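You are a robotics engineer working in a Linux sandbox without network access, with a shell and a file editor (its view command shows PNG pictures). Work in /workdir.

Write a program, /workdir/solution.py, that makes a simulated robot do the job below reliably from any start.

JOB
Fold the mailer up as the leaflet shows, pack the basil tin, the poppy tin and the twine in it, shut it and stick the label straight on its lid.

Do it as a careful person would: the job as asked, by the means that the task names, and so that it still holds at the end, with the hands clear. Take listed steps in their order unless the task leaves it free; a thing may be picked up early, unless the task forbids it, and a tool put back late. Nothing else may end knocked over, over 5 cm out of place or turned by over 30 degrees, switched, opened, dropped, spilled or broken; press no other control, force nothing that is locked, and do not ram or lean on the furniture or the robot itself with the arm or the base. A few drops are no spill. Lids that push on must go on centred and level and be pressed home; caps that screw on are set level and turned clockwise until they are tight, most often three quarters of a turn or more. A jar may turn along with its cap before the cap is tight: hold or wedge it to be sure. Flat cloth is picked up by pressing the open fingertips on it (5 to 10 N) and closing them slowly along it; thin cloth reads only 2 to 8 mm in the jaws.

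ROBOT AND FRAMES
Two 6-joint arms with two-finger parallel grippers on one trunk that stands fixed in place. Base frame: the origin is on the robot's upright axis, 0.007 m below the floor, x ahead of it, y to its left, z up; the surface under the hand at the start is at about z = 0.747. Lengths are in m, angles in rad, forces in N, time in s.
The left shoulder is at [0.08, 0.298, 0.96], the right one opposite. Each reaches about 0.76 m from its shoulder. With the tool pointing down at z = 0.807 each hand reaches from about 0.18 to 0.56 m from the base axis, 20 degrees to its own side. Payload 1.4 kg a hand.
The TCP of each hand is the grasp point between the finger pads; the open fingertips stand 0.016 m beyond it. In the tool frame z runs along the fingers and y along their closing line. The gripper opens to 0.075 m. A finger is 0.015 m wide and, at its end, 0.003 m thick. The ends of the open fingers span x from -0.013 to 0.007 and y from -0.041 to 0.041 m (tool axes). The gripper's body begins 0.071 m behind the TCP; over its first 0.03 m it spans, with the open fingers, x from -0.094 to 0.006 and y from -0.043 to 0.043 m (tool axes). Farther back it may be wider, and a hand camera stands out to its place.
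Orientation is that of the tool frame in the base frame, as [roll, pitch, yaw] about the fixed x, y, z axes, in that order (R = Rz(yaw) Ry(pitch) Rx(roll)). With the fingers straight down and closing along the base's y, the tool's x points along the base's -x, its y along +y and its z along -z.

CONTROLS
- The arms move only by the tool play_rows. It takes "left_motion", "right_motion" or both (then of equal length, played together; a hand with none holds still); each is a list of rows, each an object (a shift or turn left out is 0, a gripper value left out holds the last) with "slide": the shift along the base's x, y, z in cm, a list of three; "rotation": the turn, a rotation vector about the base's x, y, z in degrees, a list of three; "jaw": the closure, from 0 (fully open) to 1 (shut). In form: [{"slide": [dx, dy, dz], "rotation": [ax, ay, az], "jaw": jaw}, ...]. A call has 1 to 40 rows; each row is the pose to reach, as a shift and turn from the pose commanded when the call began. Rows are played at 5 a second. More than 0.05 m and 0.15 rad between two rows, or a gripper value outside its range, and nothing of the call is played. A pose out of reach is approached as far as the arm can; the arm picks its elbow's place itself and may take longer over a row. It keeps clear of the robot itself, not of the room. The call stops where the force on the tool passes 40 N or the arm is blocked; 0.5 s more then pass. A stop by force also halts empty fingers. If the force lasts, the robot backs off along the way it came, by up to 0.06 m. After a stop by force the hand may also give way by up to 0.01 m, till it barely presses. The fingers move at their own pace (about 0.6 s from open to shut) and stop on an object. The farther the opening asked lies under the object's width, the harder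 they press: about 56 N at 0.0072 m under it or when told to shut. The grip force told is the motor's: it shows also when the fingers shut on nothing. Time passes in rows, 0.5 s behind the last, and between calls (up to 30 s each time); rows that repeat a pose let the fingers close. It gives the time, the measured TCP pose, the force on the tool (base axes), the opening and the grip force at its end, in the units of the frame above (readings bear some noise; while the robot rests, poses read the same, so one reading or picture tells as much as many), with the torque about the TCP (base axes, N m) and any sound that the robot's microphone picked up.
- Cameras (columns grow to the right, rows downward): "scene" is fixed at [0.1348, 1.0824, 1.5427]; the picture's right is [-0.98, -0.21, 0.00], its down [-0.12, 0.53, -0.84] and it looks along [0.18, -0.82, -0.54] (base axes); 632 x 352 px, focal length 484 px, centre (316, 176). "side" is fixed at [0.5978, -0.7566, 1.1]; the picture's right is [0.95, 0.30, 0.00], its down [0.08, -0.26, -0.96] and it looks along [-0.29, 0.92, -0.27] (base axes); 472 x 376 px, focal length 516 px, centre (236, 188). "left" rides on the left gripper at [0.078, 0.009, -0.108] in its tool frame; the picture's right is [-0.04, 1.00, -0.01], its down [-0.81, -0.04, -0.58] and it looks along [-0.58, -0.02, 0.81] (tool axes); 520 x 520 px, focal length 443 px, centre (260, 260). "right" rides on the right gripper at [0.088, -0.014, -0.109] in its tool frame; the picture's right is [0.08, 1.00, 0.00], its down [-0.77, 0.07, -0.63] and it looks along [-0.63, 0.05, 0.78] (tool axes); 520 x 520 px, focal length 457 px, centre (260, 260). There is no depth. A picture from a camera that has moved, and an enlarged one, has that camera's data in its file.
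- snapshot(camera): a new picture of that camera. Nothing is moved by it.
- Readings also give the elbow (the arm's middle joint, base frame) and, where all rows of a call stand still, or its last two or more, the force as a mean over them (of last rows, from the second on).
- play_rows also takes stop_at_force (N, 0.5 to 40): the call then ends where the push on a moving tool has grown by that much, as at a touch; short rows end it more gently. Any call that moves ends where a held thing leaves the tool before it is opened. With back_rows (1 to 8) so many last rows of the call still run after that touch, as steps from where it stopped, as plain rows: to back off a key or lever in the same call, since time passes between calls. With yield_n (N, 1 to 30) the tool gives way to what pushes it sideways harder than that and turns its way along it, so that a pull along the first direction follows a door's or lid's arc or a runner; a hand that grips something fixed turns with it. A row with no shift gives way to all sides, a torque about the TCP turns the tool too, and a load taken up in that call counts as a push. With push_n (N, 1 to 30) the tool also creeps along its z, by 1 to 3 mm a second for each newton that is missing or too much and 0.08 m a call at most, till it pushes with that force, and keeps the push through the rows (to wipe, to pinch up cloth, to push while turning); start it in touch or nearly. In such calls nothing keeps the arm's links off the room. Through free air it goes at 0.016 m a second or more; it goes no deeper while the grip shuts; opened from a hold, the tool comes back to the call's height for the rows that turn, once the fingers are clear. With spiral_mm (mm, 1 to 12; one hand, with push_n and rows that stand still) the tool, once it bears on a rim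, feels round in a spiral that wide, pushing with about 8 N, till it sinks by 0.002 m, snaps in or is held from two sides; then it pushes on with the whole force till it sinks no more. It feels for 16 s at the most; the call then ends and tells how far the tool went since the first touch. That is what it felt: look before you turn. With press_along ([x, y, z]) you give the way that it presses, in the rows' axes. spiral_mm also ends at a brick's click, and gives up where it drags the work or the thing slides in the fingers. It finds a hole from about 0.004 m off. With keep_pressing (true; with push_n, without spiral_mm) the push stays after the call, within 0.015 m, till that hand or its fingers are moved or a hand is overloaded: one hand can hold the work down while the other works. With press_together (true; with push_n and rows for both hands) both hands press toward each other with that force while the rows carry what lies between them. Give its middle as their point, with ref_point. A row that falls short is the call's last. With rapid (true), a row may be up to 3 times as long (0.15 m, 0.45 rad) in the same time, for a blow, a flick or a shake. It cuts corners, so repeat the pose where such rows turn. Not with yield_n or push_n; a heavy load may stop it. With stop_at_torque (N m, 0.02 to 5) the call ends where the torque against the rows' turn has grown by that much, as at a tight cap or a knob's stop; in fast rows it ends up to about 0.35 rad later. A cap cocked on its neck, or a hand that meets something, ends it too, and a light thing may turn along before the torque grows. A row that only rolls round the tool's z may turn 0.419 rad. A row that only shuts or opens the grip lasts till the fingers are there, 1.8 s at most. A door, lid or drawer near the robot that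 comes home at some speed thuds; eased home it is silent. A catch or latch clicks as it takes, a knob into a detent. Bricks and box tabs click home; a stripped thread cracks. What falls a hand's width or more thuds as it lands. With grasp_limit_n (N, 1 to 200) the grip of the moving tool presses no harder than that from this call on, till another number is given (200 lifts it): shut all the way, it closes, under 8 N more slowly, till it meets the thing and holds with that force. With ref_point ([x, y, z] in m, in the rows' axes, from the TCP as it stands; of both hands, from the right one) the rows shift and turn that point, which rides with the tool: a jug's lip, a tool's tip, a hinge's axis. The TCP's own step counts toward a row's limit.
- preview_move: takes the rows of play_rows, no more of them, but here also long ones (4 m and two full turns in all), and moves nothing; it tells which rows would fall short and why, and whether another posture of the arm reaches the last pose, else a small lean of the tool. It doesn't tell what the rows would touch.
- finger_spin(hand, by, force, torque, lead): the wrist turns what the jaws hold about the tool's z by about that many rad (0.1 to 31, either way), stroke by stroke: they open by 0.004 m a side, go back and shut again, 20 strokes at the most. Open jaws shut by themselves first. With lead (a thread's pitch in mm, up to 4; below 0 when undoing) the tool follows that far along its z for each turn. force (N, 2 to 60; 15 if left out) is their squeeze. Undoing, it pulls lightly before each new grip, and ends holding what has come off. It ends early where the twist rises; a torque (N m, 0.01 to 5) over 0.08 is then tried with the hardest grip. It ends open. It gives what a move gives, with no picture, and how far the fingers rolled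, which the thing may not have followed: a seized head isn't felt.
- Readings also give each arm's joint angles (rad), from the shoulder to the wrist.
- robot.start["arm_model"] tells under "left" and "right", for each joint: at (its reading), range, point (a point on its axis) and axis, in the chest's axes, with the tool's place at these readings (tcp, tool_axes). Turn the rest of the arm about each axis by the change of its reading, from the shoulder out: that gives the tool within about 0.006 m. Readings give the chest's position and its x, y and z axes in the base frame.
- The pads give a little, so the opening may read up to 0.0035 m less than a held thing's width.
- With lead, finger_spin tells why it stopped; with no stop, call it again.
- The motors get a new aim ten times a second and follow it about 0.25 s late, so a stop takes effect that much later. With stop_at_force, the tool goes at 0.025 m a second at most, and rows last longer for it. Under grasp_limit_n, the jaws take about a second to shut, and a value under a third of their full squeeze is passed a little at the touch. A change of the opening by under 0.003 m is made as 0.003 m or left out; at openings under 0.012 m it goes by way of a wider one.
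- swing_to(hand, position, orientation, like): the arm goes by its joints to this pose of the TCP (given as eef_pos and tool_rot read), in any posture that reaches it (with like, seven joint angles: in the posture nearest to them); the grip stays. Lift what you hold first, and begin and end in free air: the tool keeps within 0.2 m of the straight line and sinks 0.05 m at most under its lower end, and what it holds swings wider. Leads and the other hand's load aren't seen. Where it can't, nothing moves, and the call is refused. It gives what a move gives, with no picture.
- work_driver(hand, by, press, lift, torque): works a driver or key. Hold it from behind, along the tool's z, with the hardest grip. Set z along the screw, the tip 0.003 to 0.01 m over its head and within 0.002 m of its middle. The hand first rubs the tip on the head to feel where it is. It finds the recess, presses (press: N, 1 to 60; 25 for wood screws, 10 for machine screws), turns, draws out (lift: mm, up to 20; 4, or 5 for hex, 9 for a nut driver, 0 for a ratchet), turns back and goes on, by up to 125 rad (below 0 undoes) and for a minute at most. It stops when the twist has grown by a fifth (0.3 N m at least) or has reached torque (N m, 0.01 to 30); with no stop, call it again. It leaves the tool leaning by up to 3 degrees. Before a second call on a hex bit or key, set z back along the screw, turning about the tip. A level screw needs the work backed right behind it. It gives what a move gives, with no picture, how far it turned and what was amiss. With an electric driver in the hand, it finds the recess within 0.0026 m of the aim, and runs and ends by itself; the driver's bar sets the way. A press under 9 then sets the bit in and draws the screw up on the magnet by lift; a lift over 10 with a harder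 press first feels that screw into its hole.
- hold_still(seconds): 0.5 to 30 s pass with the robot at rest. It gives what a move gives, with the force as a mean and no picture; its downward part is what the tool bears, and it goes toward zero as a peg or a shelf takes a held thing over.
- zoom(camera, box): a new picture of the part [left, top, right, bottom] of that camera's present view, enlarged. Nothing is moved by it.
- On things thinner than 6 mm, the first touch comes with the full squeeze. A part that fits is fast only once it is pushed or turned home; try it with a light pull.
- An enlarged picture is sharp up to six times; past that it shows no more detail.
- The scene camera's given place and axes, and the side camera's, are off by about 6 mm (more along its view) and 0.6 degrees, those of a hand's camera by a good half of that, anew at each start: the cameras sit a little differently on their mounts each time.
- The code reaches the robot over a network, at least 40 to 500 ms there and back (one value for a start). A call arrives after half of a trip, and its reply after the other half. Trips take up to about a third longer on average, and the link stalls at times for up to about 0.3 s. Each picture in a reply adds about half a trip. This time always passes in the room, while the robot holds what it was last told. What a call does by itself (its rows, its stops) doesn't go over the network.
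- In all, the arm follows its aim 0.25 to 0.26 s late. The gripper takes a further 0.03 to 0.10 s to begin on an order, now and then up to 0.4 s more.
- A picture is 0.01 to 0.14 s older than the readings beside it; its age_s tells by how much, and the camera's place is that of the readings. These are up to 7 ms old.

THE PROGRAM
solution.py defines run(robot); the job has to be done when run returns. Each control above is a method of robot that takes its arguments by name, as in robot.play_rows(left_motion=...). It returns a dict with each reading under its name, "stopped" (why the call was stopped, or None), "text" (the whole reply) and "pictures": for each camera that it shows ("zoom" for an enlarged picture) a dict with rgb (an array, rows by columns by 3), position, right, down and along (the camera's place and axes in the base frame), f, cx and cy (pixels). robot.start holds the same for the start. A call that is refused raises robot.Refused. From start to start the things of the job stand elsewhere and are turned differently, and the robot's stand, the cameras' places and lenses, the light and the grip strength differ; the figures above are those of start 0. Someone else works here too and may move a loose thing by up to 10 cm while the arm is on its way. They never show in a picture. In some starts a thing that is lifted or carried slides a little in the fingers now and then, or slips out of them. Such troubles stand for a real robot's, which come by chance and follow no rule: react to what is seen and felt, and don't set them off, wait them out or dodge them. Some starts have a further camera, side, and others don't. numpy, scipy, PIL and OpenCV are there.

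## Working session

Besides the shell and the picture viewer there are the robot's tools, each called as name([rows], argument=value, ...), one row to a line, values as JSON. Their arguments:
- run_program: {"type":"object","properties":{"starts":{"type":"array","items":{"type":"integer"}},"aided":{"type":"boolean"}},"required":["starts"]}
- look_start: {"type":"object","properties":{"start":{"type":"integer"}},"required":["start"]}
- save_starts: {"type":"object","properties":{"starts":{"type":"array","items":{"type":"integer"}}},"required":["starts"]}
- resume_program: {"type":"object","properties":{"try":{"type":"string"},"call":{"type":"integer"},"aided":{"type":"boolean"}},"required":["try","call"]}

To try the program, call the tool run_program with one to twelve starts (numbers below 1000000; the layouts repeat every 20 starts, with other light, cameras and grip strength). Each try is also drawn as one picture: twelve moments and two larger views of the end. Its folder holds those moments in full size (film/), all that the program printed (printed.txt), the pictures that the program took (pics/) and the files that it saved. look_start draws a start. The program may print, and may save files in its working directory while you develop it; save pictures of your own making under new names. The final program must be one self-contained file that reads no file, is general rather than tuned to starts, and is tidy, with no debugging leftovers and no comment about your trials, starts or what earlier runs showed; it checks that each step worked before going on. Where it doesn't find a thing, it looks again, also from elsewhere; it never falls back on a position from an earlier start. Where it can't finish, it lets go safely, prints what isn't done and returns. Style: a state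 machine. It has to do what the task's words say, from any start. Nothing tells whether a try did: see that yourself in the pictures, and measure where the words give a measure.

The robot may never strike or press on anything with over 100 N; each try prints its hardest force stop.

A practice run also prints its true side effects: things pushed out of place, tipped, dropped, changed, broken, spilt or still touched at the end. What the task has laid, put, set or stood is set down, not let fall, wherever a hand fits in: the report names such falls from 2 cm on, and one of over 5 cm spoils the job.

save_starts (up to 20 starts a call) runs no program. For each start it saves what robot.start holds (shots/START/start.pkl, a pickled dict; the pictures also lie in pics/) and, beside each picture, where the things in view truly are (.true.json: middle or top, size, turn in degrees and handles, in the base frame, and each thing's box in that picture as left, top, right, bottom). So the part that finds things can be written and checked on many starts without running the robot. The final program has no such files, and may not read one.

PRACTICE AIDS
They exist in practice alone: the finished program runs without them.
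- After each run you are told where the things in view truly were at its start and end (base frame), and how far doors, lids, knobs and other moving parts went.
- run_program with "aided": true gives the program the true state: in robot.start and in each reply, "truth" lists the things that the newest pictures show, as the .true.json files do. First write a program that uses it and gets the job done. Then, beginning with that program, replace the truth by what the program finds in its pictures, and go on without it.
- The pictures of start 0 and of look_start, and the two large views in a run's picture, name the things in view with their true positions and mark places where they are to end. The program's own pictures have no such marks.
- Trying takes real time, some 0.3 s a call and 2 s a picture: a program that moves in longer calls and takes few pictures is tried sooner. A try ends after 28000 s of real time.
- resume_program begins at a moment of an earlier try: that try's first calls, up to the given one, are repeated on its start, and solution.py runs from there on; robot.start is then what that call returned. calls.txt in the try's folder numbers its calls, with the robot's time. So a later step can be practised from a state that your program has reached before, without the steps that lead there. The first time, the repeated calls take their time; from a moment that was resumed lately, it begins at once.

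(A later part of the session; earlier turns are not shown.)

```bash
cd /workdir && cat src/d_arm.py src/e_site.py
```

```text
# -------------------------------------------------------------------- arms

OPEN = 75.0
TIP = pose(16 * Z)


class Trouble(Exception):
    """A step did not work."""


def pointing(fingers, camera):
    """Hand orientation from the way the fingers point and the side on which the camera stands out."""
    z = unit(np.asarray(fingers, float))
    y = unit(np.cross(z, camera))
    return np.array([np.cross(y, z), y, z]).T


class Arm:
    """One arm: what it was told, what it reads, and where its fingertips truly are."""

    # Errors of the readings: base pose, joint zeros, sag per torque, joint scale, camera mount, lens.
    BASE, ZERO, SAG, SCALE, MOUNT, LENS = (slice(6 * k, 6 * k + 6) for k in range(6))
    SPREAD = np.r_[15, 15, 15, 0.015, 0.015, 0.02, 0.01, 0.02, 0.02, 0.05, 0.03, 0.06,
                   1e-6, 0.001, 0.001, 0.01, 0.008, 1e-6, [0.005] * 6, 3, 3, 3, [0.005] * 3, 0.008, 0.004, 0.004]
    PLAY = vec(3.5, 2.0, 1.2, 1.1, 2.2, 1.3) / 1000
    STIFFNESS = vec(80, 80, 80, 10, 10, 10)
    push, turned, lost, carrying = np.zeros(3), None, False, False
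    MIDDLE = vec(0, 0.8, 1.5, 0.6, 0, 0)

    def __init__(self, side, start):
        self.side, self.sign = side, 1 if side == "left" else -1
        self.chain = Chain(start["arm_model"][side], np.array(start["chest position"]))
        self.errors = np.zeros(len(self.SPREAD))
        self.friction, self.bias = vec(6.5, 27, 16, 18, 17, 15) / 1000, vec(0, -4.5, -1.5, 0, 0, 0) / 1000
        self.aim = self.read_pose(start)
        self.way, self.gap_aim = np.zeros(6), 1000 * start[side + "_finger_gap"]
        self.mount, self.sights, self.fingers = None, [], []
        self.update(start)
        self.goal = self.tip

    def read_pose(self, reply):
        turn = Rotation.from_euler("xyz", reply[self.side + "_tool_rot"]).as_matrix()
        return pose(1000 * np.array(reply[self.side + "_eef_pos"]), turn)

    def update(self, reply):
        self.read = self.read_pose(reply)
        self.q = self.chain.joints(reply[self.side + "_joint angles"])
        finer, aimed = self.chain.inverse(self.read), self.chain.inverse(self.aim)
        if finer is not None and np.abs(finer - self.q).max() < 0.01:
            self.q = finer
        self.lag = np.zeros(6) if aimed is None else aimed - self.q
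        self.slack = np.clip((self.lag - self.bias) / self.friction, -1, 1)
        self.gap = 1000 * reply[self.side + "_finger_gap"]
        self.force = np.array(reply[self.side + "_ft_force"])

    def joint_errors(self, q, slack, errors):
        return (errors[self.ZERO] + errors[self.SAG] * self.chain.load(q) + errors[self.SCALE] * (q - self.MIDDLE)
                - self.PLAY * slack)

    def tip_at(self, q, slack, errors):
        true = self.chain.forward(q + self.joint_errors(q, slack, errors))
        return self.base_error(errors) @ true @ TIP

    def base_error(self, errors):
        return pose(self.chain.base) @ nudge(errors[self.BASE]) @ pose(-self.chain.base)

    @property
    def tip(self):
        return self.tip_at(self.q, self.slack, self.errors)

    def joints_for(self, tip):
        """The readings at which the fingertips truly stand at this pose."""
        true = self.chain.inverse(inv(self.base_error(self.errors)) @ tip @ inv(TIP))
        if true is None:
            return None
        return true - self.joint_errors(true - self.errors[self.ZERO], 0, self.errors)

    def margin(self, tip):
        q = self.joints_for(tip)
        return -1.0 if q is None else self.chain.margin(q)

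    def drag(self, q):
        """How far each moving joint trails its aim."""
        return self.friction + vec(0, 0.002 * (abs(self.chain.load(q)[1]) - 9), 0, 0, 0, 0)

    def levers(self, q):
        J = self.chain.jacobian(q)
        return J[:3] + np.cross(J[3:].T, TIP[2, 3] * J[3:, 5]).T

    def bend(self, q):
        """Matrix of how far (rad) the joints yield to a newton on the fingertips."""
        return (self.levers(q) / self.STIFFNESS).T / 1000

    def lead(self, q, way, push):
        """The aim that brings the joints to q against their friction and play, with the fingertips pushing."""
        return q + way * (self.drag(q) + self.PLAY) + self.bias + self.bend(q) @ push

    def give(self):
        """Matrix of how far (mm) the fingertips yield to a newton."""
        return self.levers(self.q) @ self.bend(self.q)

    def short(self):
        """What is left (mm) of the way to the goal."""
        return (self.goal - self.tip)[:3, 3]

    def place_camera(self, picture):
        """Corrects a picture's pose and lens by what is known of this arm's errors."""
        self.mount = inv(self.read @ TIP) @ picture.told
        picture.pose = self.tip @ self.mount @ nudge(self.errors[self.MOUNT])
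        self.lens = picture.f, picture.centre
        zoom, *shift = self.errors[self.LENS]
        picture.f, picture.centre = picture.f * (1 + zoom), picture.centre + picture.f * np.array(shift)

    def pixel_misfit(self, matches, camera, errors):
        points, pixels, normals = matches
        local, (zoom, *shift), (f, centre) = apply(inv(camera), points), errors[self.LENS], self.lens
        return np.sum((centre + f * ((1 + zoom) * local[:, :2] / local[:, 2:] + shift) - pixels) * normals, 1)

    def add_sight(self, matches, camera):
        """Keeps matches between known points and pixels, allowing for a little unmodelled error at each pose."""
        matches = [column[::len(column) // 100 + 1] for column in matches]
        r = self.pixel_misfit(matches, camera, self.errors)
        J = np.array([self.pixel_misfit(matches, camera @ nudge(v), self.errors) - r
                      for v in np.diag(np.repeat([0.5, 0.0015], 3))]).T
        noise = np.diag(0.7 ** 2 + 2 * r ** 2) + J @ J.T
        self.sights.append((self.q, self.slack, matches, np.linalg.inv(np.linalg.cholesky(noise))))

    def calibrate(self):
        def misfit(errors):
            mount = self.mount @ nudge(errors[self.MOUNT])
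            return np.concatenate(
                [self.pixel_misfit(matches, mount, errors) for matches in self.fingers]
                + [white @ self.pixel_misfit(matches, self.tip_at(q, slack, errors) @ mount, errors)
                   for q, slack, matches, white in self.sights])

        self.errors, _ = gauss_newton(misfit, self.errors, self.SPREAD, 2, 50)
        self.errors, _ = gauss_newton(misfit, self.errors, self.SPREAD, 1, 3)
        self.goal = self.tip


class Body:
    """Both arms and the cameras."""

    def __init__(self, robot):
        self.robot = robot
        self.left, self.right = self.arms = Arm("left", robot.start), Arm("right", robot.start)
        self.card_green = {"left": 0.3, "right": 0.3, "scene": 0.3}
        self.scene_error = np.eye(4)
        self.scene_view = Picture(robot.snapshot(camera="scene")["pictures"]["scene"])
        self.heard = ""

    def note(self, reply):
        for arm in self.arms:
            arm.update(reply)
        self.heard += str(reply.get("sound", ""))
        self.reply = reply

    def play(self, aims, **options):
        """Plays lists of (joint aim, gap), one for each arm that moves, as rows."""
        steps = [{arm: (arm.chain.forward(np.clip(q, arm.chain.low + 0.01, arm.chain.high - 0.01)), gap)
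                  for arm, (q, gap) in zip(aims, step)} for step in zip(*aims.values())]
        while steps:
            rows = [{arm: (arm.aim, arm.gap_aim) for arm in aims}]
            for ends in steps:
                last = rows[-1]
                parts = 1 + int(max(max(np.divide(apart(last[arm][0], ends[arm][0]), (49, 0.147))) for arm in aims))
                rows += [{arm: (blend(last[arm][0], end, (k + 1) / parts), gap) for arm, (end, gap) in ends.items()}
                         for k in range(parts)]
            chunk, steps = rows[1:41], rows[41:]
            motions = {arm.side + "_motion": [
                {"slide": ((T[:3, 3] - arm.aim[:3, 3]) / 10).tolist(),
                 "rotation": np.degrees(rot_log(T[:3, :3] @ arm.aim[:3, :3].T)).tolist(),
                 "jaw": float(np.clip(1 - gap / OPEN, 0, 1))} for T, gap in (row[arm] for row in chunk)] for arm in aims}
            reply = self.robot.play_rows(**motions, **options)
            ended = reply["stopped"] or re.search(rf"out of reach[^(]*\b{len(chunk)}\b", reply["text"])
            for arm in aims:
                arm.aim, arm.gap_aim = (arm.read_pose(reply), chunk[-1][arm][1]) if ended else chunk[-1][arm]
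            self.note(reply)
            slipped = re.search(r"row (\d+).*left the tool", reply["text"])
            if slipped and not any(arm.carrying for arm in aims):
                steps = rows[int(slipped[1]) + 1:] or (rows[-1:] if len(chunk) > 1 else [])
            elif ended:
                for arm in aims:
                    arm.goal, arm.push, arm.turned, arm.lost = arm.tip, np.zeros(3), None, True
                raise Trouble(f"a move ended early: {reply['stopped'] or 'out of reach'}")

    def regain(self, arm):
        """After a call that ended early the commanded pose is unknown; a swing to a given pose settles it."""
        if arm.lost:
            self.note(self.robot.swing_to(hand=arm.side, position=(arm.aim[:3, 3] / 1000).tolist(),
                                          orientation=Rotation.from_matrix(arm.aim[:3, :3]).as_euler("xyz").tolist()))
            arm.lost = False

    def move(self, paths, speed=60.0, **options):
        """Moves one or both arms in step. A waypoint gives any of: fingertip pose, gap, force to push with."""
        aims = {arm: [] for arm in paths}
        last = {arm: [arm.gap_aim, arm.push, arm.goal] for arm in paths}
        turned = {arm: arm.q - arm.PLAY * arm.slack if arm.turned is None else arm.turned for arm in paths}
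        ways = {arm: arm.way for arm in paths}
        for step in zip(*paths.values()):
            ends, count = {arm: list(last[arm]) for arm in paths}, 1
            for arm, waypoint in zip(paths, step):
                for part in waypoint if isinstance(waypoint, tuple) else [waypoint]:
                    ends[arm][np.ndim(part)] = part
                (gap0, push0, T0), (gap, push, T) = last[arm], ends[arm]
                change = (*apart(T0, T), abs(gap - gap0), np.linalg.norm(push - push0))
                count = max(count, 1 + int(max(change / vec(speed / 5, min(0.13, speed / 500), 20, speed / 20))))
            for arm in paths:
                (gap0, push0, T0), (gap, push, T) = last[arm], ends[arm]
                for t in np.arange(1, count + 1) / count:
                    q = arm.joints_for(blend(T0, T, t))
                    if q is None or arm.chain.margin(q) < -0.12:
                        raise Trouble(f"the {arm.side} arm can't reach {T[:3, 3].round()} {q}")
                    moved = np.abs(q - turned[arm]) > 0.002
                    ways[arm] = np.where(moved, np.sign(q - turned[arm]), ways[arm])
                    turned[arm] = np.where(moved, q, turned[arm])
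                    if T is T0:
                        strain = arm.bend(q) @ (push - push0)
                        ways[arm] = np.where(np.abs(strain) > arm.friction, np.sign(strain), ways[arm])
                    aims[arm].append((arm.lead(q, ways[arm], push0 + t * (push - push0)), gap0 + t * (gap - gap0)))
            last = ends
        for arm in paths:
            (_, arm.push, arm.goal), arm.way, arm.turned = last[arm], ways[arm], turned[arm]
        self.play(aims, **options)

    def settle(self, *arms, tolerance=1.2, tries=3):
        """Takes out what friction left of the last move; for hands in free air."""
        for _ in range(tries):
            aims = {}
            for arm in arms:
                if apart(arm.tip, arm.goal)[0] > tolerance:
                    q = arm.joints_for(arm.goal)
                    short = q - (arm.q - arm.PLAY * arm.slack)
                    back = short * arm.way < -0.003
                    arm.way = np.where(back, -arm.way, arm.way)
                    aims[arm] = [(np.where(back, arm.lead(q, arm.way, arm.push), arm.q + arm.lag + short), arm.gap_aim)] * 2
            if not aims:
                return
            self.play(aims)

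    def look(self, arm):
        data = self.robot.snapshot(camera=arm.side)["pictures"][arm.side]
        picture = Picture(data, self.card_green[arm.side])
        arm.place_camera(picture)
        return picture

    def overview(self, points=None):
        """A picture from the scene camera, enlarged about the given points."""
        self.scene_view.pose = self.scene_view.told @ self.scene_error
        if points is None:
            data = self.robot.snapshot(camera="scene")["pictures"]["scene"]
        else:
            pixels = self.scene_view.project(points)
            low = np.clip(pixels.min(0) - 4, 0, self.scene_view.size - 30)
            high = np.clip(pixels.max(0) + 4, low + 30, self.scene_view.size)
            data = self.robot.zoom(camera="scene", box=[int(v) for v in (*low, *high)])["pictures"]["zoom"]
        picture = Picture(data, self.card_green["scene"])
        picture.pose = picture.told @ self.scene_error
        return picture


# ------------------------------------------------------------ hand placing

def hand_shape(gap):
    """Balls (x, y, z, radius) that outline a hand, in the frame of its fingertips."""
    balls = []
    for back in (0, 8, 15, 22, 32, 42, 50, 57, 69):
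        reach = np.interp(back, (0, 22, 42, 57), (7, 29, 55, 94))
        thick = np.interp(back, (0, 27, 69), (1.6, 6.5, 23.7))
        balls += [(x, s * (gap / 2 + y), -back, 0) for x in np.linspace(6.5, -reach, 2 + back // 12)
                  for y in (0, thick) for s in (1, -1)]
    balls += [(x, y, -92, 12) for x in np.linspace(-82, -6, 5) for y in np.linspace(-31, 31, 4)]
    balls += [(-44, 0, z, 33) for z in (-125, -150)] + [(-44, 0, -182, 42)]
    return np.array(balls + [(x, 0, -124, 8) for x in (10, 30, 50)] + [(85, 0, -124, 25)])


class Site:
    """Hand poses about a frame, written for the left hand and mirrored for the right one."""

    def __init__(self, frame, arm):
        self.frame, self.mirror = frame, vec(1, arm.sign, 1)

    def __call__(self, point, attitude, gap=0.0, finger=None):
        """Waypoint with the fingertips' middle at the point, or the tip of the finger that lies toward `finger`."""
        R = pointing(*(self.mirror * way for way in attitude))
        aside = 0 if finger is None else np.sign(R[:, 1] @ (self.mirror * finger)) * gap / 2
        return self.frame @ pose(self.mirror * point - aside * R[:, 1], R), gap

    def force(self, *newtons):
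        return (self.frame[:3, :3] @ (self.mirror * newtons),)


def lean(ahead, inward, camera):
    """Attitude of fingers that point down, leaning by so many degrees ahead and toward the other arm."""
    return vec(np.tan(np.radians(ahead)), -np.tan(np.radians(inward)), -1), camera


def bulge(attitude, way, length):
    """How far the shut fingers stand out from their tips' middle in a direction, over so much of their length."""
    outline = [(x, y * (1.6 + 0.18 * back), -back) for back in (0, length) for x in (6.5, -7 - back) for y in (1, -1)]
    return (np.array(outline) @ pointing(*attitude).T @ way).max()


def bearing(degrees):
    """Camera side that is turned outward from the robot's side by so much."""
    return rot(Z, -degrees) @ -X


def swung(panel, degrees, point):
    """Where a point of the flat blank gets to when its panel alone is folded."""
    return apply(hinge(*PANELS[panel][1:3], degrees), point)
```

```bash
cd /workdir && cat src/f_job.py src/g_fold.py
```

```text
# --------------------------------------------------------------------- job

class Setup(Body):
    def rest_pose(self, arm):
        return pose((230, arm.sign * 430, 1000), pointing(-Z, (-1, -0.6 * arm.sign, 0)))

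    def find_mailer(self):
        self.move({arm: [(self.rest_pose(arm), OPEN)] for arm in self.arms}, 200)
        self.mailer, score = find_blank(self.overview(), 742.0)
        picture = self.overview(apply(self.mailer, 1.15 * BLANK_RIM[0]))
        picture.card_green = self.card_green["scene"] = card_green_at(picture, self.mailer)
        camera, _, (points, pixels, normals), share = sight_blank(picture, inv(self.mailer) @ picture.pose, 30, 0.03)

        def level(v):
            return self.mailer @ pose(v[:3], rotvec(v[3] * Z))

        def misfit(v):
            return np.sum((picture.project(apply(level(v), points), picture.told @ nudge(v[4:])) - pixels) * normals, 1)

        spread = np.r_[50, 50, 15, 0.2, [4] * 3, [0.007] * 3]
        v, _ = gauss_newton(misfit, np.zeros(10), spread, 3, 100)
        v, _ = gauss_newton(misfit, v, spread, 3)
        print('scene',score,share,len(points),v,np.median(abs(misfit(v))))
        self.mailer, self.scene_error = level(v), nudge(v[4:])

    def calibrate(self):
        # tip position in the mailer frame, the lean of the fingers (ahead, inward), the camera's bearing, gap
        views = [((30, 80, 170), 10, 0, 0, OPEN), ((40, 90, 120), 0, 0, 0, 0), ((30, 130, 80), 0, 45, -70, 0),
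                 ((60, 130, 70), 10, 35, 40, OPEN), ((0, 120, 70), 0, 0, 60, 0), ((-40, 110, 60), 0, 0, -90, 0),
                 ((-40, 40, 70), 25, 20, -40, 0), ((130, 100, 80), 35, 10, -20, 0), ((150, 90, 90), 0, 15, -120, 0),
                 ((40, 110, 80), -25, 35, -120, 0)]
        for arm in self.arms:
            s = arm.sign
            for (x, y, z), ahead, inward, bearing, gap in views:
                fingers = (np.tan(np.radians(ahead)), -s * np.tan(np.radians(inward)), -1)
                tip = self.mailer @ pose((x, s * y, z), pointing(fingers, rot(Z, s * bearing) @ -X))
                if min(arm.margin(blend(arm.goal, tip, t)) for t in (0.25, 0.5, 0.75, 1)) < 0.03:
                    print('skip', end=' ')
                    continue
                self.move({arm: [(tip, gap), gap, gap, gap]}, 200)
                picture = self.look(arm)
                if not arm.sights:
                    picture.card_green = self.card_green[arm.side] = card_green_at(picture, self.mailer)
                if len(arm.fingers) < 4:
                    arm.fingers.append(finger_edges(picture, arm.mount @ nudge(arm.errors[arm.MOUNT]), gap))
                sight = sight_blank(picture, inv(self.mailer) @ picture.pose)
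                before = arm.tip
                if sight and sight[3] > 0.5:
                    points, pixels, normals = sight[2]
                    arm.add_sight((apply(self.mailer, points), pixels, normals), self.mailer @ sight[0])
                    arm.calibrate()
                print(sight and (((self.mailer @ sight[0] @ inv(arm.mount @ nudge(arm.errors[arm.MOUNT])) - arm.tip)[:3, 3] ** 2).sum() ** .5).round(1), end=' ')
            self.move({arm: [self.rest_pose(arm)]}, 200)


# ----------------------------------------------------------------- folding

# Torque (N mm) at which each kind of crease yields.
CREASE = {"front": 215, "back": 215, "lid": 195, "flap": 185, "ear": 22, "outer": 110, "top": 105, "inner": 105, "wing": 95}
SIDEWAYS = lean(0, 35, Y)


def sprung(degrees):
    """The angle to which a crease springs back."""
    return 0.58 * max(0, degrees - 12)


def at_angle(value, degrees):
    return value(degrees) if callable(value) else value


def ramp(angles, values):
    return lambda degrees: np.interp(degrees, angles, values)


def turning(*keys):
    """Attitude that goes through keys of (fold angle, lean ahead, lean inward, camera bearing)."""
    angles, *columns = zip(*keys)

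    def attitude(degrees):
        ahead, inward, side = (np.interp(degrees, angles, column) for column in columns)
        return lean(ahead, inward, bearing(side))

    return attitude


class Folding(Setup):
    def site(self, arm, offset=0 * Z):
        return Site(pose(offset) @ self.mailer @ pose(1.0 * Z), arm)

    def other(self, arm):
        return self.left if arm is self.right else self.right

    def seen_from(self, arm):
        """The folds as they are for this arm's site, in which its own side is the left one."""
        swap = {"left": arm.side, "right": self.other(arm).side}
        return {name: self.folds[" ".join(swap.get(word, word) for word in name.split())] for name in PANELS}

    def spot(self, arm, panel, point, **folds):
        return apply(panel_poses({**self.seen_from(arm), **folds})[panel], point)

    def work(self, arm, path, speed=30, **options):
        """Moves one hand while the other, if it holds the mailer down, pushes back as hard."""
        holder, paths, push = self.other(arm), {arm: path}, arm.push
        if holder.push[2] < -5:
            paths[holder] = []
            for waypoint in path:
                push = next((part for part in waypoint if np.ndim(part) == 1), push)
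                paths[holder].append(vec(*(-0.7 * push[:2]), holder.push[2]))
        self.move(paths, speed, **options)

    def hold(self, arm, point, attitude, gap=0, press=22):
        site = self.site(arm)
        self.move({arm: [site(point + 15 * Z, attitude, gap)]}, 150)
        self.move({arm: [site(point + 3 * Z, attitude, gap), -press * Z]}, 50)

    def release(self, arm, lift=20):
        self.move({arm: [0 * Z, pose(lift * Z) @ arm.goal]}, 100)

    def sweep(self, arm, crease, point, angles, attitude, gap=0, finger=None, along=0, panel=None, most=5, offset=0 * Z,
              overlap=0):
        """Carries a fingertip round a crease, pushing as hard as the crease needs, and harder where it falls short."""
        site, folds, name = self.site(arm, offset), self.seen_from(arm), crease.replace("left", arm.side)
        _, pivot, axis, _ = PANELS[crease]
        rest, extra = self.rests.get(name, min(folds[crease], sprung(folds[crease]) if arm.push.any() else 180)), 0.0
        for first, last in zip(angles, angles[1:]):
            path, self.planned = [], []
            for degrees in np.linspace(first, last, 2 + int(abs(last - first) / 12))[1:]:
                poses = panel_poses({**folds, crease: degrees})
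                tip = apply(poses[panel or crease], at_angle(point, degrees))
                turn = poses[crease][:3, :3] @ axis
                way = np.cross(turn, tip - apply(poses[crease], pivot))
                load = np.interp(degrees, (rest, max(rest, 0) / 0.58 + 12), (0, 1))
                if crease in ("front", "back"):
                    load *= np.interp(degrees, (131, 140), (1, 1.5))
                push = CREASE[crease.split()[-1]] * load / np.linalg.norm(way) + extra * min(1, 3 * load)
                force = push * unit(way) + at_angle(along, degrees) * np.cross(turn, unit(way)) * (last > first)
                if overlap:
                    tip = tip - unit(way) * bulge(at_angle(attitude, degrees), unit(way), overlap)
                path.append(site(tip, at_angle(attitude, degrees), at_angle(gap, degrees), finger) + site.force(*force))
                self.planned.append({**self.folds, name: max(rest, degrees)})
            self.work(arm, path)
            self.folds[name], rest = max(rest, last), max(rest, sprung(last))
            way = site.force(*unit(way))[0]
            short = arm.short() @ way
            extra = np.clip(extra + short / (way @ arm.give() @ way), -1, most)
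            self.trace('%s %d f%.1f short %.0f' % (abbr(name), last, push, short))

    rests = {}

    def drag(self, goal):
        def at(mailer, arm, height):
            return Site(mailer, arm)((0, 188, height), SIDEWAYS, OPEN)

        self.move({arm: [at(self.mailer, arm, 90), at(self.mailer, arm, 15)] for arm in self.arms}, 150)
        self.move({arm: [at(self.mailer, arm, 2), -3 * Z] for arm in self.arms}, 40)
        self.planned = None
        start, self.mailer = self.mailer, goal
        self.move({arm: [at(goal, arm, 2) + (3 * unit((at(goal, arm, 2)[0] - arm.goal)[:3, 3] + 1e-6) - 3 * Z,), -3 * Z]
                   for arm in self.arms}, 40)
        self.move({arm: [0 * Z, at(goal, arm, 90)] for arm in self.arms}, 100)
        self.survey()

    def raise_front(self, arm):
        attitude, y, depth = lean(15, 10, Y), 32, 11
        self.move({arm: [self.site(arm)((-116, y, 5), attitude, 30, -X)]}, 60)

        def point(degrees):
            slant = np.radians(min(90, degrees + 15))
            return -108.7 + depth * np.sin(slant), y, -1.5 - depth * np.cos(slant)

        self.sweep(arm, "front", point, (14, 15, 40, 70, 100, 125, 140, 152, 70), attitude, 30, -X,
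                   along=ramp((25, 60, 130, 160), (5, 1.5, 1.5, 0)))
        self.move({arm: [self.site(arm)((-80, y, 80), attitude, 30, -X)]}, 100)

    def pry(self, arm, crease, edge, attitude, gap, push, angles, panel=None):
        """Lifts a flat panel off the table by pushing the outer finger against its cut edge."""
        out = np.cross(Z, PANELS[crease][2])
        site = self.site(arm)
        self.move({arm: [site(edge + 6 * out + 18 * Z, attitude(0), gap, out)]}, 150)
        self.move({arm: [site(edge + 5 * out, attitude(0), gap, out), -2 * Z]}, 30)
        offset = -arm.short() * Z
        site = self.site(arm, offset)
        self.work(arm, [site(edge, attitude(0), gap, out) + site.force(*(-push * out - 2 * Z)), site.force(*(-push * out))])
        across = site.force(*out)[0]
        self.sweep(arm, crease, edge, angles, attitude, gap, out, push, panel, 1, offset - across * (across @ arm.short()))

    def raise_back(self, arm):
        def fork(degrees):
            return lean(0, 66, rot(Y, -np.clip(degrees - 5, 0, 85)) @ -X)

        holder, lower, gap = self.other(arm), X - Z, ramp((0, 60), (70, 30))
        self.hold(holder, (130, 50, 0), lean(0, 30, Y), OPEN, 14)
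        self.pry(arm, "left wing", vec(168, 139.3, 0), lambda a: lean(14, 12 - 0.5 * a, -X), 30, 6, (0, 15, 38))
        self.work(arm, [(0 * Z,), self.site(arm)((168, 146, 30), lean(14, 0, -X), 30, Y)], 60)
        self.release(holder, 30)
        self.hold(holder, (-5, 25, 0), lean(0, 30, Y), 40, 20)
        site = self.site(arm)
        self.move({arm: [site((155, 160, z), fork(0), 70, lower) for z in (35, 15)]}, 120)
        self.move({arm: [site((155, 150, 0), fork(0), 70, lower), -1.5 * Z]}, 30)
        self.trace('landed')
        self.work(arm, [site((155, 72, 0), fork(0), 70, lower) + site.force(0, -3, -1.5)], 40)
        self.trace('under')
        self.sweep(arm, "back", (155, 72, -11), (8, 25, 50, 78, 35), fork, gap, lower, most=2)
        hook = lean(0, 62, -X)
        self.move({arm: [site(swung("back", 35, (155, 160, -11)), fork(35), gap(35), lower)]
                   + [site(swung("back", 27, (145, y, -10)), hook) for y in (160, 76)]}, 100)
        self.trace('hooked')
        self.release(holder)
        self.hold(holder, (0, 188, 0), lean(0, 40, Y), OPEN, 22)
        self.sweep(arm, "back", (145, 76, -8), (30, 60, 90, 115, 132, 142, 143, 75), hook,
                   along=ramp((30, 60, 130, 160), (0, 1, 1, 0)), most=3)
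        self.move({arm: [site(swung("back", 72, (145, 170, -8)), hook)]}, 80)
        self.release(holder, 80)

    def fold_ears(self, arm):
        self.hold(self.other(arm), (0, 60, 0), SIDEWAYS, 30, 16)
        site, angles = self.site(arm), (-10, 60, 110, 150, 151, 70)
        attitude = turning((-15, 35, 42, 10), (45, 42, 45, 25), (90, 35, 32, 70), (155, 30, 22, 80))
        start = self.spot(arm, "left back ear", (80, 138, -25))
        self.move({arm: [site(start + vec(0, 50, 35), attitude(-15)), site(start, attitude(-15))]}, 120)
        self.sweep(arm, "left back ear", (76, 136, -1.5), angles, attitude, overlap=20, most=2)
        self.move({arm: [site((20, 170, 60), attitude(80))]}, 120)
        attitude = turning((-15, 0, 40, 115), (60, 0, 42, 100), (155, 5, 32, 85))
        start = self.spot(arm, "left front ear", (-80, 140, -20))
        self.move({arm: [site(start + vec(10, 35, 35), attitude(-15)), site(start, attitude(-15))]}, 120)
        self.sweep(arm, "left front ear", (-76, 139, -1.5), angles, attitude, overlap=20, most=2)
        self.move({arm: [site((-20, 170, 60), attitude(80))]}, 120)

    def clamp_ears(self, arm):
        """Draws the front and back walls upright by their ears and keeps them so."""
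        site, attitude = self.site(arm), lean(24, 0, -X)
        self.move({arm: [site((-20, 130, 80), attitude, 25), site((-15, 101, 70), attitude, 25)]}, 120)
        for first, last, height in ((22, 6, 28), (-18, -4, 24), (3, -1, 19)):
            self.move({arm: [0 * Z, 20.0, site((first, 101, height), attitude, 20)]}, 80)
            self.move({arm: [0.0] * 4}, grasp_limit_n=5)
            self.move({arm: [site((last, 100, 2), attitude) + (-4 * Z,), -12 * Z]}, 40)
            self.trace('stroke')
        self.move({arm: [0.0] * 2}, grasp_limit_n=30)

    def roll_side(self, arm):
        site, holder = self.site(arm), self.other(arm)
        point, attitude = (-6, 203, -1.5), turning((10, 15, 48, 0), (90, 25, 30, 0))
        down = holder.goal
        self.move({arm: [site((-10, 190, 90), attitude(90)), site((-6, 240, 25), attitude(0))],
                   holder: [0 * Z, pose(30 * Z) @ down]}, 120)
        self.trace('lifted')
        self.move({arm: [site((-6, 228, 3), attitude(0)), site((-6, 203, 2), attitude(0))]}, 60)
        self.move({holder: [down, -12 * Z]}, 50)
        self.trace('lowered')
        self.sweep(arm, "left outer", point, (2, 25, 60, 92), attitude, ramp((35, 85), (0, 54)), -Y, 0, "left inner", 2)
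        self.folds[arm.side + " outer"] = 90
        self.sweep(arm, "left top", point, (0, 45, 90), turning((0, 25, 30, 0), (80, 25, 5, 0)), 54, -Y, panel="left inner", most=2)
        self.sweep(arm, "left inner", point, (0, 30, 60, 80), turning((0, 25, 5, 0), (40, 25, 0, 0)),
                   lambda a: 14 + 38 * np.cos(np.radians(a)), -Y, most=2)
        attitude = lean(25, 0, -X)
        self.work(arm, [site((-6, 100, 18), attitude, 14) + (-2 * Z,), (0.0,), (0.0,), (0.0,)])
        self.trace('pinched %.1f' % arm.gap)
        self.work(arm, [(-8 * Z,), (0 * Z,), (30.0,)])
        self.trace('pushed')
        self.move({arm: [site((-25, 100, 85), attitude, 30)]}, 80)


class Job(Folding):
    pass
```

```bash
cd /workdir && cat exp/dev.py exp/e7.py exp/e6.py && cat src/c_vision.py
```

```text
import pickle, os, time
np.set_printoptions(precision=1,suppress=True,linewidth=200)
class Spy:
    """development wrapper: counts calls, keeps truth, saves states"""
    def __init__(s,robot): s.r=robot; s.start=robot.start; s.Refused=robot.Refused; s.n=0; s.truth=None; s.t=0
    def __getattr__(s,name):
        def f(**k):
            r=getattr(s.r,name)(**k); s.n+=1; s.t=r.get('time',s.t)
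            if r.get('truth'): s.truth=r['truth']
            if name=='play_rows':
                extra=[l for l in r['text'].split('\n') if not l.startswith(('time','left_','right_','chest','left joints','right joints'))]
                if extra: print('  [%d]'%s.n,extra)
            return r
        return f
def save(job,tag):
    r=job.robot; job.robot=None
    pickle.dump((job.__dict__,r.n),open(f'state_{tag}.pkl','wb')); job.robot=r; print('SAVED',tag,'call',r.n,'t',r.t)
def restore(robot,path):
    d,n=pickle.load(open(path,'rb')); job=Job.__new__(Job); job.__dict__.update(d); job.robot=robot; robot.n=n; return job
import sys
for _c in (Arm,Chain,Picture)+((Mailer,) if 'Mailer' in globals() else ()):
    _c.__module__='__main__'; setattr(sys.modules['__main__'],_c.__name__,_c)
def truth(job,tag=''):
    T=job.robot.truth or []; o=''
    for t in T:
        if t['name']=='mailer': o+=f"M{np.array(t['centre'])*1000} {t['yaw']+90:.0f} tilt {t['tilt']} | "
    o+=' '.join(sorted(''.join(w[0] for w in t['name'].split()[1:]).upper()+'=%.0f'%t['now'] for t in T if 'now' in t))
    print(tag,'[%d]'%job.robot.n,o)
def shot(job,tag='',box=(130,230,130),cam=None):
    M=job.mailer if isinstance(job.mailer,np.ndarray) else job.mailer.pose
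    if cam is not None: job.look(cam)
    else: job.overview(apply(M,[(x*box[0],y*box[1],z*box[2]) for x in(-1,1) for y in(-1,1) for z in(0,1)]))
    truth(job,tag)
def peek(job,cam,P,w):
    if not hasattr(job,'_pk'): job._pk={}
    if cam not in job._pk: job._pk[cam]=Picture(job.robot.snapshot(camera=cam)['pictures'][cam])
    M=job.mailer if isinstance(job.mailer,np.ndarray) else job.mailer.pose
    p=job._pk[cam]; P=apply(M,P); u=p.project(P); h=w*p.f/np.linalg.norm(P-p.pose[:3,3])/2
    job.robot.zoom(camera=cam,box=[int(v) for v in (*np.clip(u-h,0,p.size-10),*np.clip(u+h,10,p.size))])
def reflat(job):
    p=job.overview(apply(job.mailer,1.1*BLANK_RIM[0])); o=card_outline(p); v=np.zeros(3)
    lv=lambda v: job.mailer@pose((v[0],v[1],0),rotvec(v[2]*Z))
    for reach in (30,15,8,4):
        P,uv,n=match_blank(p,o,inv(lv(v))@p.pose,reach)
        v,_=gauss_newton(lambda v:np.sum((p.project(apply(lv(v),P))-uv)*n,1)/(reach/4),v,vec(20,20,.2),2,0.5)
    job.mailer=lv(v)
def angle(job,name):
    for t in job.robot.truth or []:
        if t['name']=='mailer '+name: return t['now']
    return None
tn=lambda a:np.tan(np.radians(a))
TN={'front wall':'front','back wall':'back','lid':'lid','tuck flap':'flap'}
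for _s in('left','right'): TN.update({_s+' front ear':_s+' front ear',_s+' back ear':_s+' back ear',_s+' outer wall':_s+' outer',_s+' wall top':_s+' top',_s+' inner wall':_s+' inner',_s+' lid wing':_s+' wing'})
CEN={'floor':(0,0,0),'front':(-81.3,0,0),'back':(81.7,0,0),'lid':(161.5,0,0)}
for _n,_s in(('left',1),('right',-1)):
    for _k,_v in{'front ear':(-80.2,123.5),'back ear':(80.1,123.5),'inner':(0,192.2),'outer':(0,131),'top':(0,161.9),'wing':(162.2,112.1)}.items(): CEN[f'{_n} {_k}']=(_v[0],_s*_v[1],0)
def true_state(T):
    folds={TN[t['name'][7:]]:t['now'] for t in T if t['name'][7:] in TN}; C={TN[t['name'][7:]]:t['centre'] for t in T if t['name'][7:] in TN}
    m=[t for t in T if t['name']=='mailer']
    if not m: return None,folds
    C['floor']=m[0]['centre']; P=panel_poses(folds)
    def known(n): return n=='floor' or (n in folds and known(PANELS[n][0]))
    N=[n for n in C if known(n) and n in CEN]
    A=np.array([apply(P[n],CEN[n]) for n in N]); B=1000*np.array([C[n] for n in N]); yaw=np.radians(m[0]['yaw']+90)
    if len(N)>2:
        a=(A-A.mean(0))[:,:2]@[1,1j]; b=(B-B.mean(0))[:,:2]@[1,1j]; yaw=np.clip(np.angle((b*a.conj()).sum()),yaw-.009,yaw+.009)
    R=rotvec(yaw*Z); return pose(B.mean(0)-R@A.mean(0),R),folds
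def tie(job):
    job.overview(); job.tie=job.mailer@inv(true_state(job.robot.truth)[0]); job.folds={}
def see(job,tag,cam='scene',P=(0,0,50),w=420):
    if cam in('left','right'): job.look(getattr(job,cam))
    else: peek(job,cam,P,w)
    M,f=true_state(job.robot.truth); old=job.mailer
    if M is not None: job.mailer=job.tie@M
    d=inv(old)@job.mailer; shown=job.__dict__.setdefault('shown',dict(job.folds)); ch={k:v for k,v in f.items() if abs(v-shown.get(k,0))>1.5}; shown.update(ch); job.folds.update(f)
    tilt=[t['tilt'] for t in job.robot.truth if t['name']=='mailer']
    print(tag,'[%d]'%job.robot.n,'d',d[:3,3].round(),'%.1f'%np.degrees(rot_log(d[:3,:3])[2]),'tilt%s'%tilt if tilt!=[0] else '',' '.join(''.join(w[0] for w in k.split()).upper()+('l' if k=='flap' else '')+'=%.0f'%v for k,v in ch.items()),'|',*[f"{a.side[0]}{(inv(job.mailer)@a.tip)[:3,3].round().astype(int)}F{(job.mailer[:3,:3].T@a.force).round().astype(int)}" for a in job.arms if (inv(job.mailer)@a.tip)[2,3]<215])
def balls(arm,q,gap):
    T,P,_=arm.chain.frames(q); E=arm.base_error(arm.errors); h=hand_shape(gap)
    fore=apply(E,np.linspace(P[3],P[2],7))
    return np.r_[apply(arm.tip_at(q,0,arm.errors),h[:,:3]),fore],np.r_[h[:,3],42,[36]*6]
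def part(k): return 'finger' if k<152 else 'body' if k<172 else 'wrist' if k<175 else 'boom' if k<178 else 'cam' if k==178 else 'fore'
def sdf(p,gap):
    x,y,b=p[:,0],np.abs(p[:,1]),-p[:,2]
    def box(*d): d=np.array(d); return np.linalg.norm(np.maximum(d,0),axis=0)+np.minimum(d.max(0),0)
    reach=np.interp(b,(0,22,42,57),(7,29,55,94)); th=np.interp(b,(0,27,69),(1.6,6.5,23.7))
    return {'f':box(np.maximum(x-6.5,(-reach-x)*np.where(b<57,.65,1)),np.maximum(gap/2-y,y-gap/2-th),np.maximum(-b,b-80)),
      'body':box(np.maximum(x-6,-94-x),y-43,np.maximum(80-b,b-104)),'wrist':box(np.hypot(x+44,y)-35,np.maximum(100-b,b-220)),
      'boom':box(np.maximum(-10-x,x-60),np.hypot(y,b-124)-8),'cam':np.sqrt((x-85)**2+y**2+(b-124)**2)-25}
SURF={}
for _n,_p in PANELS.items():
    _o=np.array(_p[3]); _g=np.stack(np.meshgrid(np.arange(_o[:,0].min(),_o[:,0].max(),4),np.arange(_o[:,1].min(),_o[:,1].max(),4),0.),-1).reshape(-1,3)
    SURF[_n]=np.r_[_g[within(_p[3],_g)],rim(_p[3],3)[0]]
def abbr(k): return ''.join(w[0] for w in k.split()).upper()+('l' if k=='flap' else 'loor' if k=='floor' else '')
def clearance(M,folds,tip,gap,skip=14):
    out={}
    for n,T in panel_poses(folds).items():
        p=apply(inv(tip)@M@T,SURF[n]); p=p[-p[:,2]>skip]
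        if len(p):
            k,d=min(sdf(p,gap).items(),key=lambda kv:kv[1].min()); out[n]=(d.min()-1.5,k+('%d'%-p[d.argmin(),2] if k=='f' else ''))
    return out
class Dry:
    """kinematic stand-in for the robot"""
    def __init__(s,job): s.job=job; s.n=0; s.t=0; s.truth=None; s.note=''
    def move(s,paths,*a,**k):
        job=s.job; worst={}; f0=dict(job.folds); seq=getattr(job,'planned',None) or [f0]*99; job.planned=None
        for arm,path in paths.items():
            T0,g0,fa=arm.goal,arm.gap_aim,f0
            for w,fb in zip(path,seq):
                e=[g0,0,T0]
                for p in w if isinstance(w,tuple) else [w]: e[np.ndim(p)]=p
                for t in np.linspace(0,1,2+int(apart(T0,e[2])[0]/12+apart(T0,e[2])[1]*8))[1:]:
                    f={n:fa.get(n,0)+t*(fb.get(n,0)-fa.get(n,0)) for n in PANELS}
                    for n,v in clearance(job.mailer,f,blend(T0,e[2],t),g0+t*(e[0]-g0)).items():
                        key=arm.side[0]+':'+abbr(n); worst[key]=min(worst.get(key,(99,'-')),v)
                T0,g0,fa=e[2],e[0],fb
        s.note=' '.join(f'{k}={d:.0f}({p})' for k,(d,p) in worst.items() if d<(6 if p[0]=='f' else 10))
        Body.move(job,paths,*a,**k)
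    def play(s,aims,**k):
        job=s.job; worst=dict(joint=9,hands=999,slab=999,table=999)
        for step in zip(*aims.values()):
            for arm,(q,gap) in zip(aims,step):
                arm.q=q; arm.gap_aim=arm.gap=gap; arm.slack=0*q; m=np.minimum(q-arm.chain.low,arm.chain.high-q)
                if m.min()<worst['joint']: worst['joint']=m.min(); jn=m.argmin()
            (a,ra),(b,rb)=[balls(arm,arm.q,arm.gap) for arm in job.arms]
            d=np.linalg.norm(a[:,None]-b,axis=2)-ra[:,None]-rb
            if d.min()<worst['hands']: worst['hands']=d.min(); pair='-'.join(part(k) for k in np.unravel_index(d.argmin(),d.shape))
            p,r=np.r_[a,b],np.r_[ra,rb]
            worst['slab']=min(worst['slab'],(np.maximum(p[:,0]-160,p[:,2]-845)-r).min()); worst['table']=min(worst['table'],(p[:,2]-r)[r>0].min()-job.mailer[2,3])
            s.t+=.2
        s.t+=.7; s.n+=1; w=' '.join(f"{k}={v:.{2 if k=='joint' else 0}f}"+(' '+pair if k=='hands' else f'#{jn}' if k=='joint' else '') for k,v in worst.items() if v<dict(joint=.15,hands=30,slab=15,table=-60 if any(a.push.any() for a in job.arms) else 8)[k])
        if w or s.note:
            import traceback; fr=[f for f in traceback.extract_stack() if f.name not in('move','play','<module>','steps','<lambda>')]
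            print('  ',s.n,''.join(a.side[0] for a in aims),'/'.join(f.name for f in fr[-2:]),w,s.note); s.note=''
def dry(job):
    global see,save
    job.planned=None; job.robot=Dry(job); job.play=job.robot.play; job.move=job.robot.move; job.settle=lambda *a,**k:None
    for a in job.arms: a.lead=(lambda a: lambda q,w,p:q+a.bend(q)@p)(a); a.short=lambda: 0*Z
    see=lambda job,tag,*a,**k: None; save=lambda *a:None
    return job
DRY=False
VIEW=['side',(0,0,60),440]
Job.survey=lambda s,*a,**k: see(s,'survey',*VIEW)
def trace(s,tag):
    M,f=s.mailer,dict(s.folds); see(s,tag,*VIEW); s.mailer,s.folds=M,f
Job.trace=trace
def run(robot):
    job=restore(Spy(robot),STATE)
    if not hasattr(job,'tie'): tie(job)
    job.folds={n:job.folds.get(n,0) for n in PANELS}
    try: steps(job)
    except (Trouble,robot.Refused) as e: print('TROUBLE',e); job.survey()
STATE='/workdir/runs/046_start11/state_moved.pkl'
def steps(job):
    L,R=job.arms; VIEW[:]='scene',(0,20,40),330
    job.release(L,60); job.move({L:[job.site(L)((0,200,90),SIDEWAYS)],R:[job.site(R)((0,90,75),SIDEWAYS,30)]},150)
    job.fold_ears(L); job.survey(); job.clamp_ears(L); job.release(R,70); job.survey(); save(job,'clamped')
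    VIEW[:]='side',(0,-110,50),260
    job.roll_side(R); job.survey(); save(job,'side'); print(job.heard)
STATE='/workdir/runs/043_start11/state_ears.pkl'
def steps(job):
    L,R=job.arms; VIEW[:]='scene',(0,-20,40),300; s=job.site(R); mv=lambda *p,v=40,**k: job.move({R:list(p)},v,**k)
    job.release(L,70); job.drag(pose((378,0,job.mailer[2,3]))); job.move({L:[job.site(L)((0,100,80),SIDEWAYS,30)]},150); job.hold(L,(0,60,0),SIDEWAYS,30,16); s=job.site(R); save(job,'moved')
    A=lean(22,0,-X); T=lambda t: job.trace(t+' gap %.1f grip %.1f'%(R.gap,0 if DRY else job.reply['right_grip_force']))
    mv(s((-20,101,85),A,25),s((-20,101,75),A,25),v=120)
    for x0,x1,z in((20,8,28),(-12,-6,20),(0,0,14)):
        mv(s((x0,101,z),A,20),v=80); mv(0.,0.,0.,0.,grasp_limit_n=5); T('shut')
        mv(s((x1,100,1),A,0)+(-4*Z,),-12*Z); T('down')
        mv(0*Z,20.); T('open')
    B=lean(0,0,Y)
    mv(s((-20,101,75),A,25),s((-10,101,75),B,75),s((0,101,62),B,75),v=120,grasp_limit_n=200)
    mv(s((0,101,54),B,75),-5*Z); T('on'); mv(s((0,101,50),B,56),-14*Z,v=15); T('closed'); mv(0*Z,s((0,101,75),B,56)); T('off')
    mv(s((0,200,80),lean(5,10,bearing(40))),v=120)
    save(job,'touched'); VIEW[:]='side',(0,-110,50),260
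    job.roll_side(R); job.survey(); save(job,'side'); print(job.heard)
# ------------------------------------------------------------------ vision

class Picture:
    def __init__(self, data, card_green=0.3):
        self.card_green = card_green
        self.rgb = np.asarray(data["rgb"], np.uint8)
        axes = Rotation.from_matrix(np.array([data["right"], data["down"], data["along"]]).T).as_matrix()
        self.told = pose(1000 * np.asarray(data["position"]), axes)
        self.pose = self.told
        self.f, self.centre = data["f"], vec(data["cx"], data["cy"]) - 0.5
        self.size = vec(*self.rgb.shape[1::-1])

    def project(self, points, camera=None):
        local = apply(inv(self.pose if camera is None else camera), points)
        return self.centre + self.f * local[..., :2] / np.maximum(local[..., 2:], 5.0)

    def rays(self, pixels):
        flat = (np.asarray(pixels, float) - self.centre) / self.f
        return np.concatenate([flat, np.ones_like(flat[..., :1])], -1) @ self.pose[:3, :3].T

    def on_level(self, pixels, height):
        rays = self.rays(pixels)
        return self.pose[:3, 3] + rays * (height - self.pose[2, 3]) / np.minimum(rays[..., 2:], -1e-3)

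    def holds(self, pixels, border=2):
        return np.all((pixels > border) & (pixels < self.size - 1 - border), axis=-1)

    def smooth(self, sigma):
        return cv2.GaussianBlur(self.rgb.astype(np.float32), (0, 0), sigma)


def sample(image, pixels):
    """Interpolated values of an image on a two-dimensional array of pixels."""
    pixels = np.clip(pixels, -1e4, 1e4).astype(np.float32)
    return cv2.remap(image, pixels[..., 0], pixels[..., 1], cv2.INTER_LINEAR, borderMode=cv2.BORDER_REPLICATE)


def greenness(rgb):
    return np.log((rgb[..., 1] + 8) / (rgb[..., 0] + 8))


def card_mask(picture):
    green = greenness(picture.smooth(1.2)) > picture.card_green - 0.19
    return cv2.morphologyEx(green.astype(np.uint8), cv2.MORPH_OPEN, np.ones((3, 3), np.uint8))


def peak_offsets(scores, index):
    """Sub-sample place of the given peak in each row."""
    index = np.clip(index, 1, scores.shape[1] - 2)
    a, b, c = (scores[np.arange(len(index)), index + k] for k in (-1, 0, 1))
    return index + np.clip(0.5 * (a - c) / np.minimum(a - 2 * b + c, -1e-6), -1, 1)


def card_outline(picture):
    """Pixels where card borders on the lighter table, with the outward normals."""
    mask = card_mask(picture)
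    contours = [c[:, 0].astype(float) for c in cv2.findContours(mask, cv2.RETR_EXTERNAL, cv2.CHAIN_APPROX_NONE)[0]
                if cv2.contourArea(c) > 150]
    if not contours:
        return np.zeros((0, 2)), np.zeros((0, 2))
    along = np.concatenate([np.roll(c, -4, 0) - np.roll(c, 4, 0) for c in contours])[::3]
    pixels = np.concatenate(contours)[::3]
    normals = unit(along[:, ::-1] * (-1, 1) + 1e-9)
    steps = np.arange(-4, 10.1, 0.5)
    red = sample(picture.smooth(0.7)[..., 0], pixels[:, None] + steps[:, None] * normals[:, None])
    rise = np.gradient(red, axis=1)
    best = rise[:, :-5].argmax(1)
    found = pixels + normals * (steps[0] + 0.5 * peak_offsets(rise, best))[:, None]
    lighter = red[np.arange(len(best)), best + 5] > 1.3 * red[:, :3].mean(1) + 10
    keep = lighter & picture.holds(pixels, 5) & picture.holds(found, 4)
    return found[keep], normals[keep]


BLANK_RIM = cut_edges(1.0)


def match_blank(picture, outline, camera, reach):
    """Pairs outline pixels with points of the flat blank; the camera's pose is in the mailer frame."""
    pixels, normals = outline
    points, outward, _ = BLANK_RIM
    facing = np.sum((camera[:3, 3] - points) * outward, 1) > 0
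    points = points + np.where(facing, -CARD / 2, CARD / 2)[:, None] * Z
    at = picture.project(points, camera)
    along = picture.project(points + np.cross(Z, outward), camera) - at
    across = unit(along[:, ::-1] * (-1, 1) + 1e-9)
    gap, index = cKDTree(np.c_[at, 1.5 * reach * across]).query(np.c_[pixels, 1.5 * reach * normals])
    keep = gap < reach
    return points[index[keep]], pixels[keep], across[index[keep]]


def gauss_newton(misfit, x, spread, rounds, soft=1.0):
    """Robust least squares with a prior of the given spread about zero. Gives the values and their covariance."""
    x = np.array(x, float)
    for _ in range(rounds):
        r = misfit(x)
        J = np.array([(misfit(x + 1e-3 * step) - r) / 1e-3 for step in np.diag(spread)]).T
        weighted = J.T / (1 + (r / soft) ** 2)
        information = weighted @ J + np.eye(len(x))
        x -= spread * np.linalg.solve(information, weighted @ r + x / spread)
    return x, np.linalg.inv(information) * np.outer(spread, spread)


def sight_blank(picture, guess, shift=15.0, turn=0.06):
    """The camera's pose in the mailer frame and the matches that bear it out, from a picture of the flat blank."""
    outline = card_outline(picture)
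    if len(outline[0]) < 30:
        return None
    x, spread = np.zeros(6), np.repeat([shift, turn], 3)
    for reach in (90, 70, 50, 35, 25, 15, 10, 6, 4):
        points, pixels, normals = match_blank(picture, outline, guess @ nudge(x), reach)
        if len(points) < 30:
            return None
        x, covariance = gauss_newton(
            lambda v: np.sum((picture.project(points, guess @ nudge(v)) - pixels) * normals, 1) / (reach / 4),
            x, spread, 2, 0.7)
    return guess @ nudge(x), covariance, (points, pixels, normals), len(points) / len(outline[0])


def on_blank(points):
    return np.any([within(panel[3], points) for panel in PANELS.values()], axis=0)


def card_green_at(picture, mailer):
    """How green this camera shows the card, from where the flat blank is expected."""
    grid = np.stack(np.meshgrid(np.arange(-100, 260, 6.0), np.arange(-210, 210, 6.0), 0.0), -1).reshape(-1, 3)
    pixels = picture.project(apply(mailer, grid[on_blank(grid)]))
    pixels = pixels[picture.holds(pixels)]
    return np.percentile(sample(greenness(picture.smooth(1.5)), pixels[None]), 75) if len(pixels) else 0.3


def find_blank(picture, height):
    """Rough pose of the flat blank on the table, and how well it matches (0 to 1)."""
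    cell = 5.0
    ys, xs = np.meshgrid(np.arange(-800, 800, cell), np.arange(-150, 1100, cell))
    pixels = picture.project(np.stack([xs, ys, np.full_like(xs, height)], -1))
    green = sample(greenness(picture.smooth(1.0)), pixels)
    v, u = np.meshgrid(*[np.arange(-290, 291, cell)] * 2)
    best = (-1.0, None)
    for yaw in range(-48, 49, 3):
        shape = on_blank(np.stack([u, v, 0 * u], -1) @ rot(Z, yaw))
        around = cv2.dilate(shape.astype(np.uint8), np.ones((11, 11), np.uint8)).astype(bool)
        kernel = (shape / shape.sum() - (around & ~shape) / (around & ~shape).sum()).astype(np.float32)
        _, score, _, (column, row) = cv2.minMaxLoc(cv2.matchTemplate(green, kernel, cv2.TM_CCORR))
        if score > best[0]:
            best = (score, pose((xs[row, 0] + 290, ys[0, column] + 290, height), rot(Z, yaw)))
    return best[1], best[0]


def finger_edges(picture, mount, gap):
    """Points on the fingers' outer edges and ends (tip frame), the pixels where they show, and the normals there."""
    points, outward = [], []
    for s in (1, -1):
        for z in np.r_[-3:-26:-2, -31:-56:-3]:
            points.append((6.5, s * (gap / 2 + np.interp(-z, (0, 27.3, 69), (1.6, 6.45, 23.7))), z))
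            outward.append((0, s, 0.18 if z > -27 else 0.41))
        points += [(6.5, s * (gap / 2 + 0.6), 0)] * 3
        outward += [(0, 0, 1)] * 3
    points, outward = np.array(points), np.array(outward)
    at = picture.project(points, mount)
    along = picture.project(points + np.cross(X, outward), mount) - at
    normals = unit(along[:, ::-1] * (-1, 1))
    green = picture.smooth(0.8)[..., 1]
    shifts = np.stack(np.meshgrid(*[np.arange(-28, 29.0)] * 2), -1).reshape(-1, 1, 2)
    for finger in np.split(np.arange(len(at)), 2 if gap > 10 else 1):
        rise = np.log(sample(green, at[finger] + shifts + 2 * normals[finger]) + 8) - np.log(
            sample(green, at[finger] + shifts - 2 * normals[finger]) + 8)
        at[finger] += shifts[np.tanh(rise / 0.4).sum(1).argmax()]
    steps = np.arange(-4, 4.1, 0.5)
    rise = np.gradient(sample(green, at[:, None] + steps[:, None] * normals[:, None]), axis=1)
    found = at + normals * (steps[0] + 0.5 * peak_offsets(rise, rise.argmax(1)))[:, None]
    keep = (rise.max(1) > 2) & picture.holds(found, 6)
    return points[keep], found[keep], normals[keep]
```

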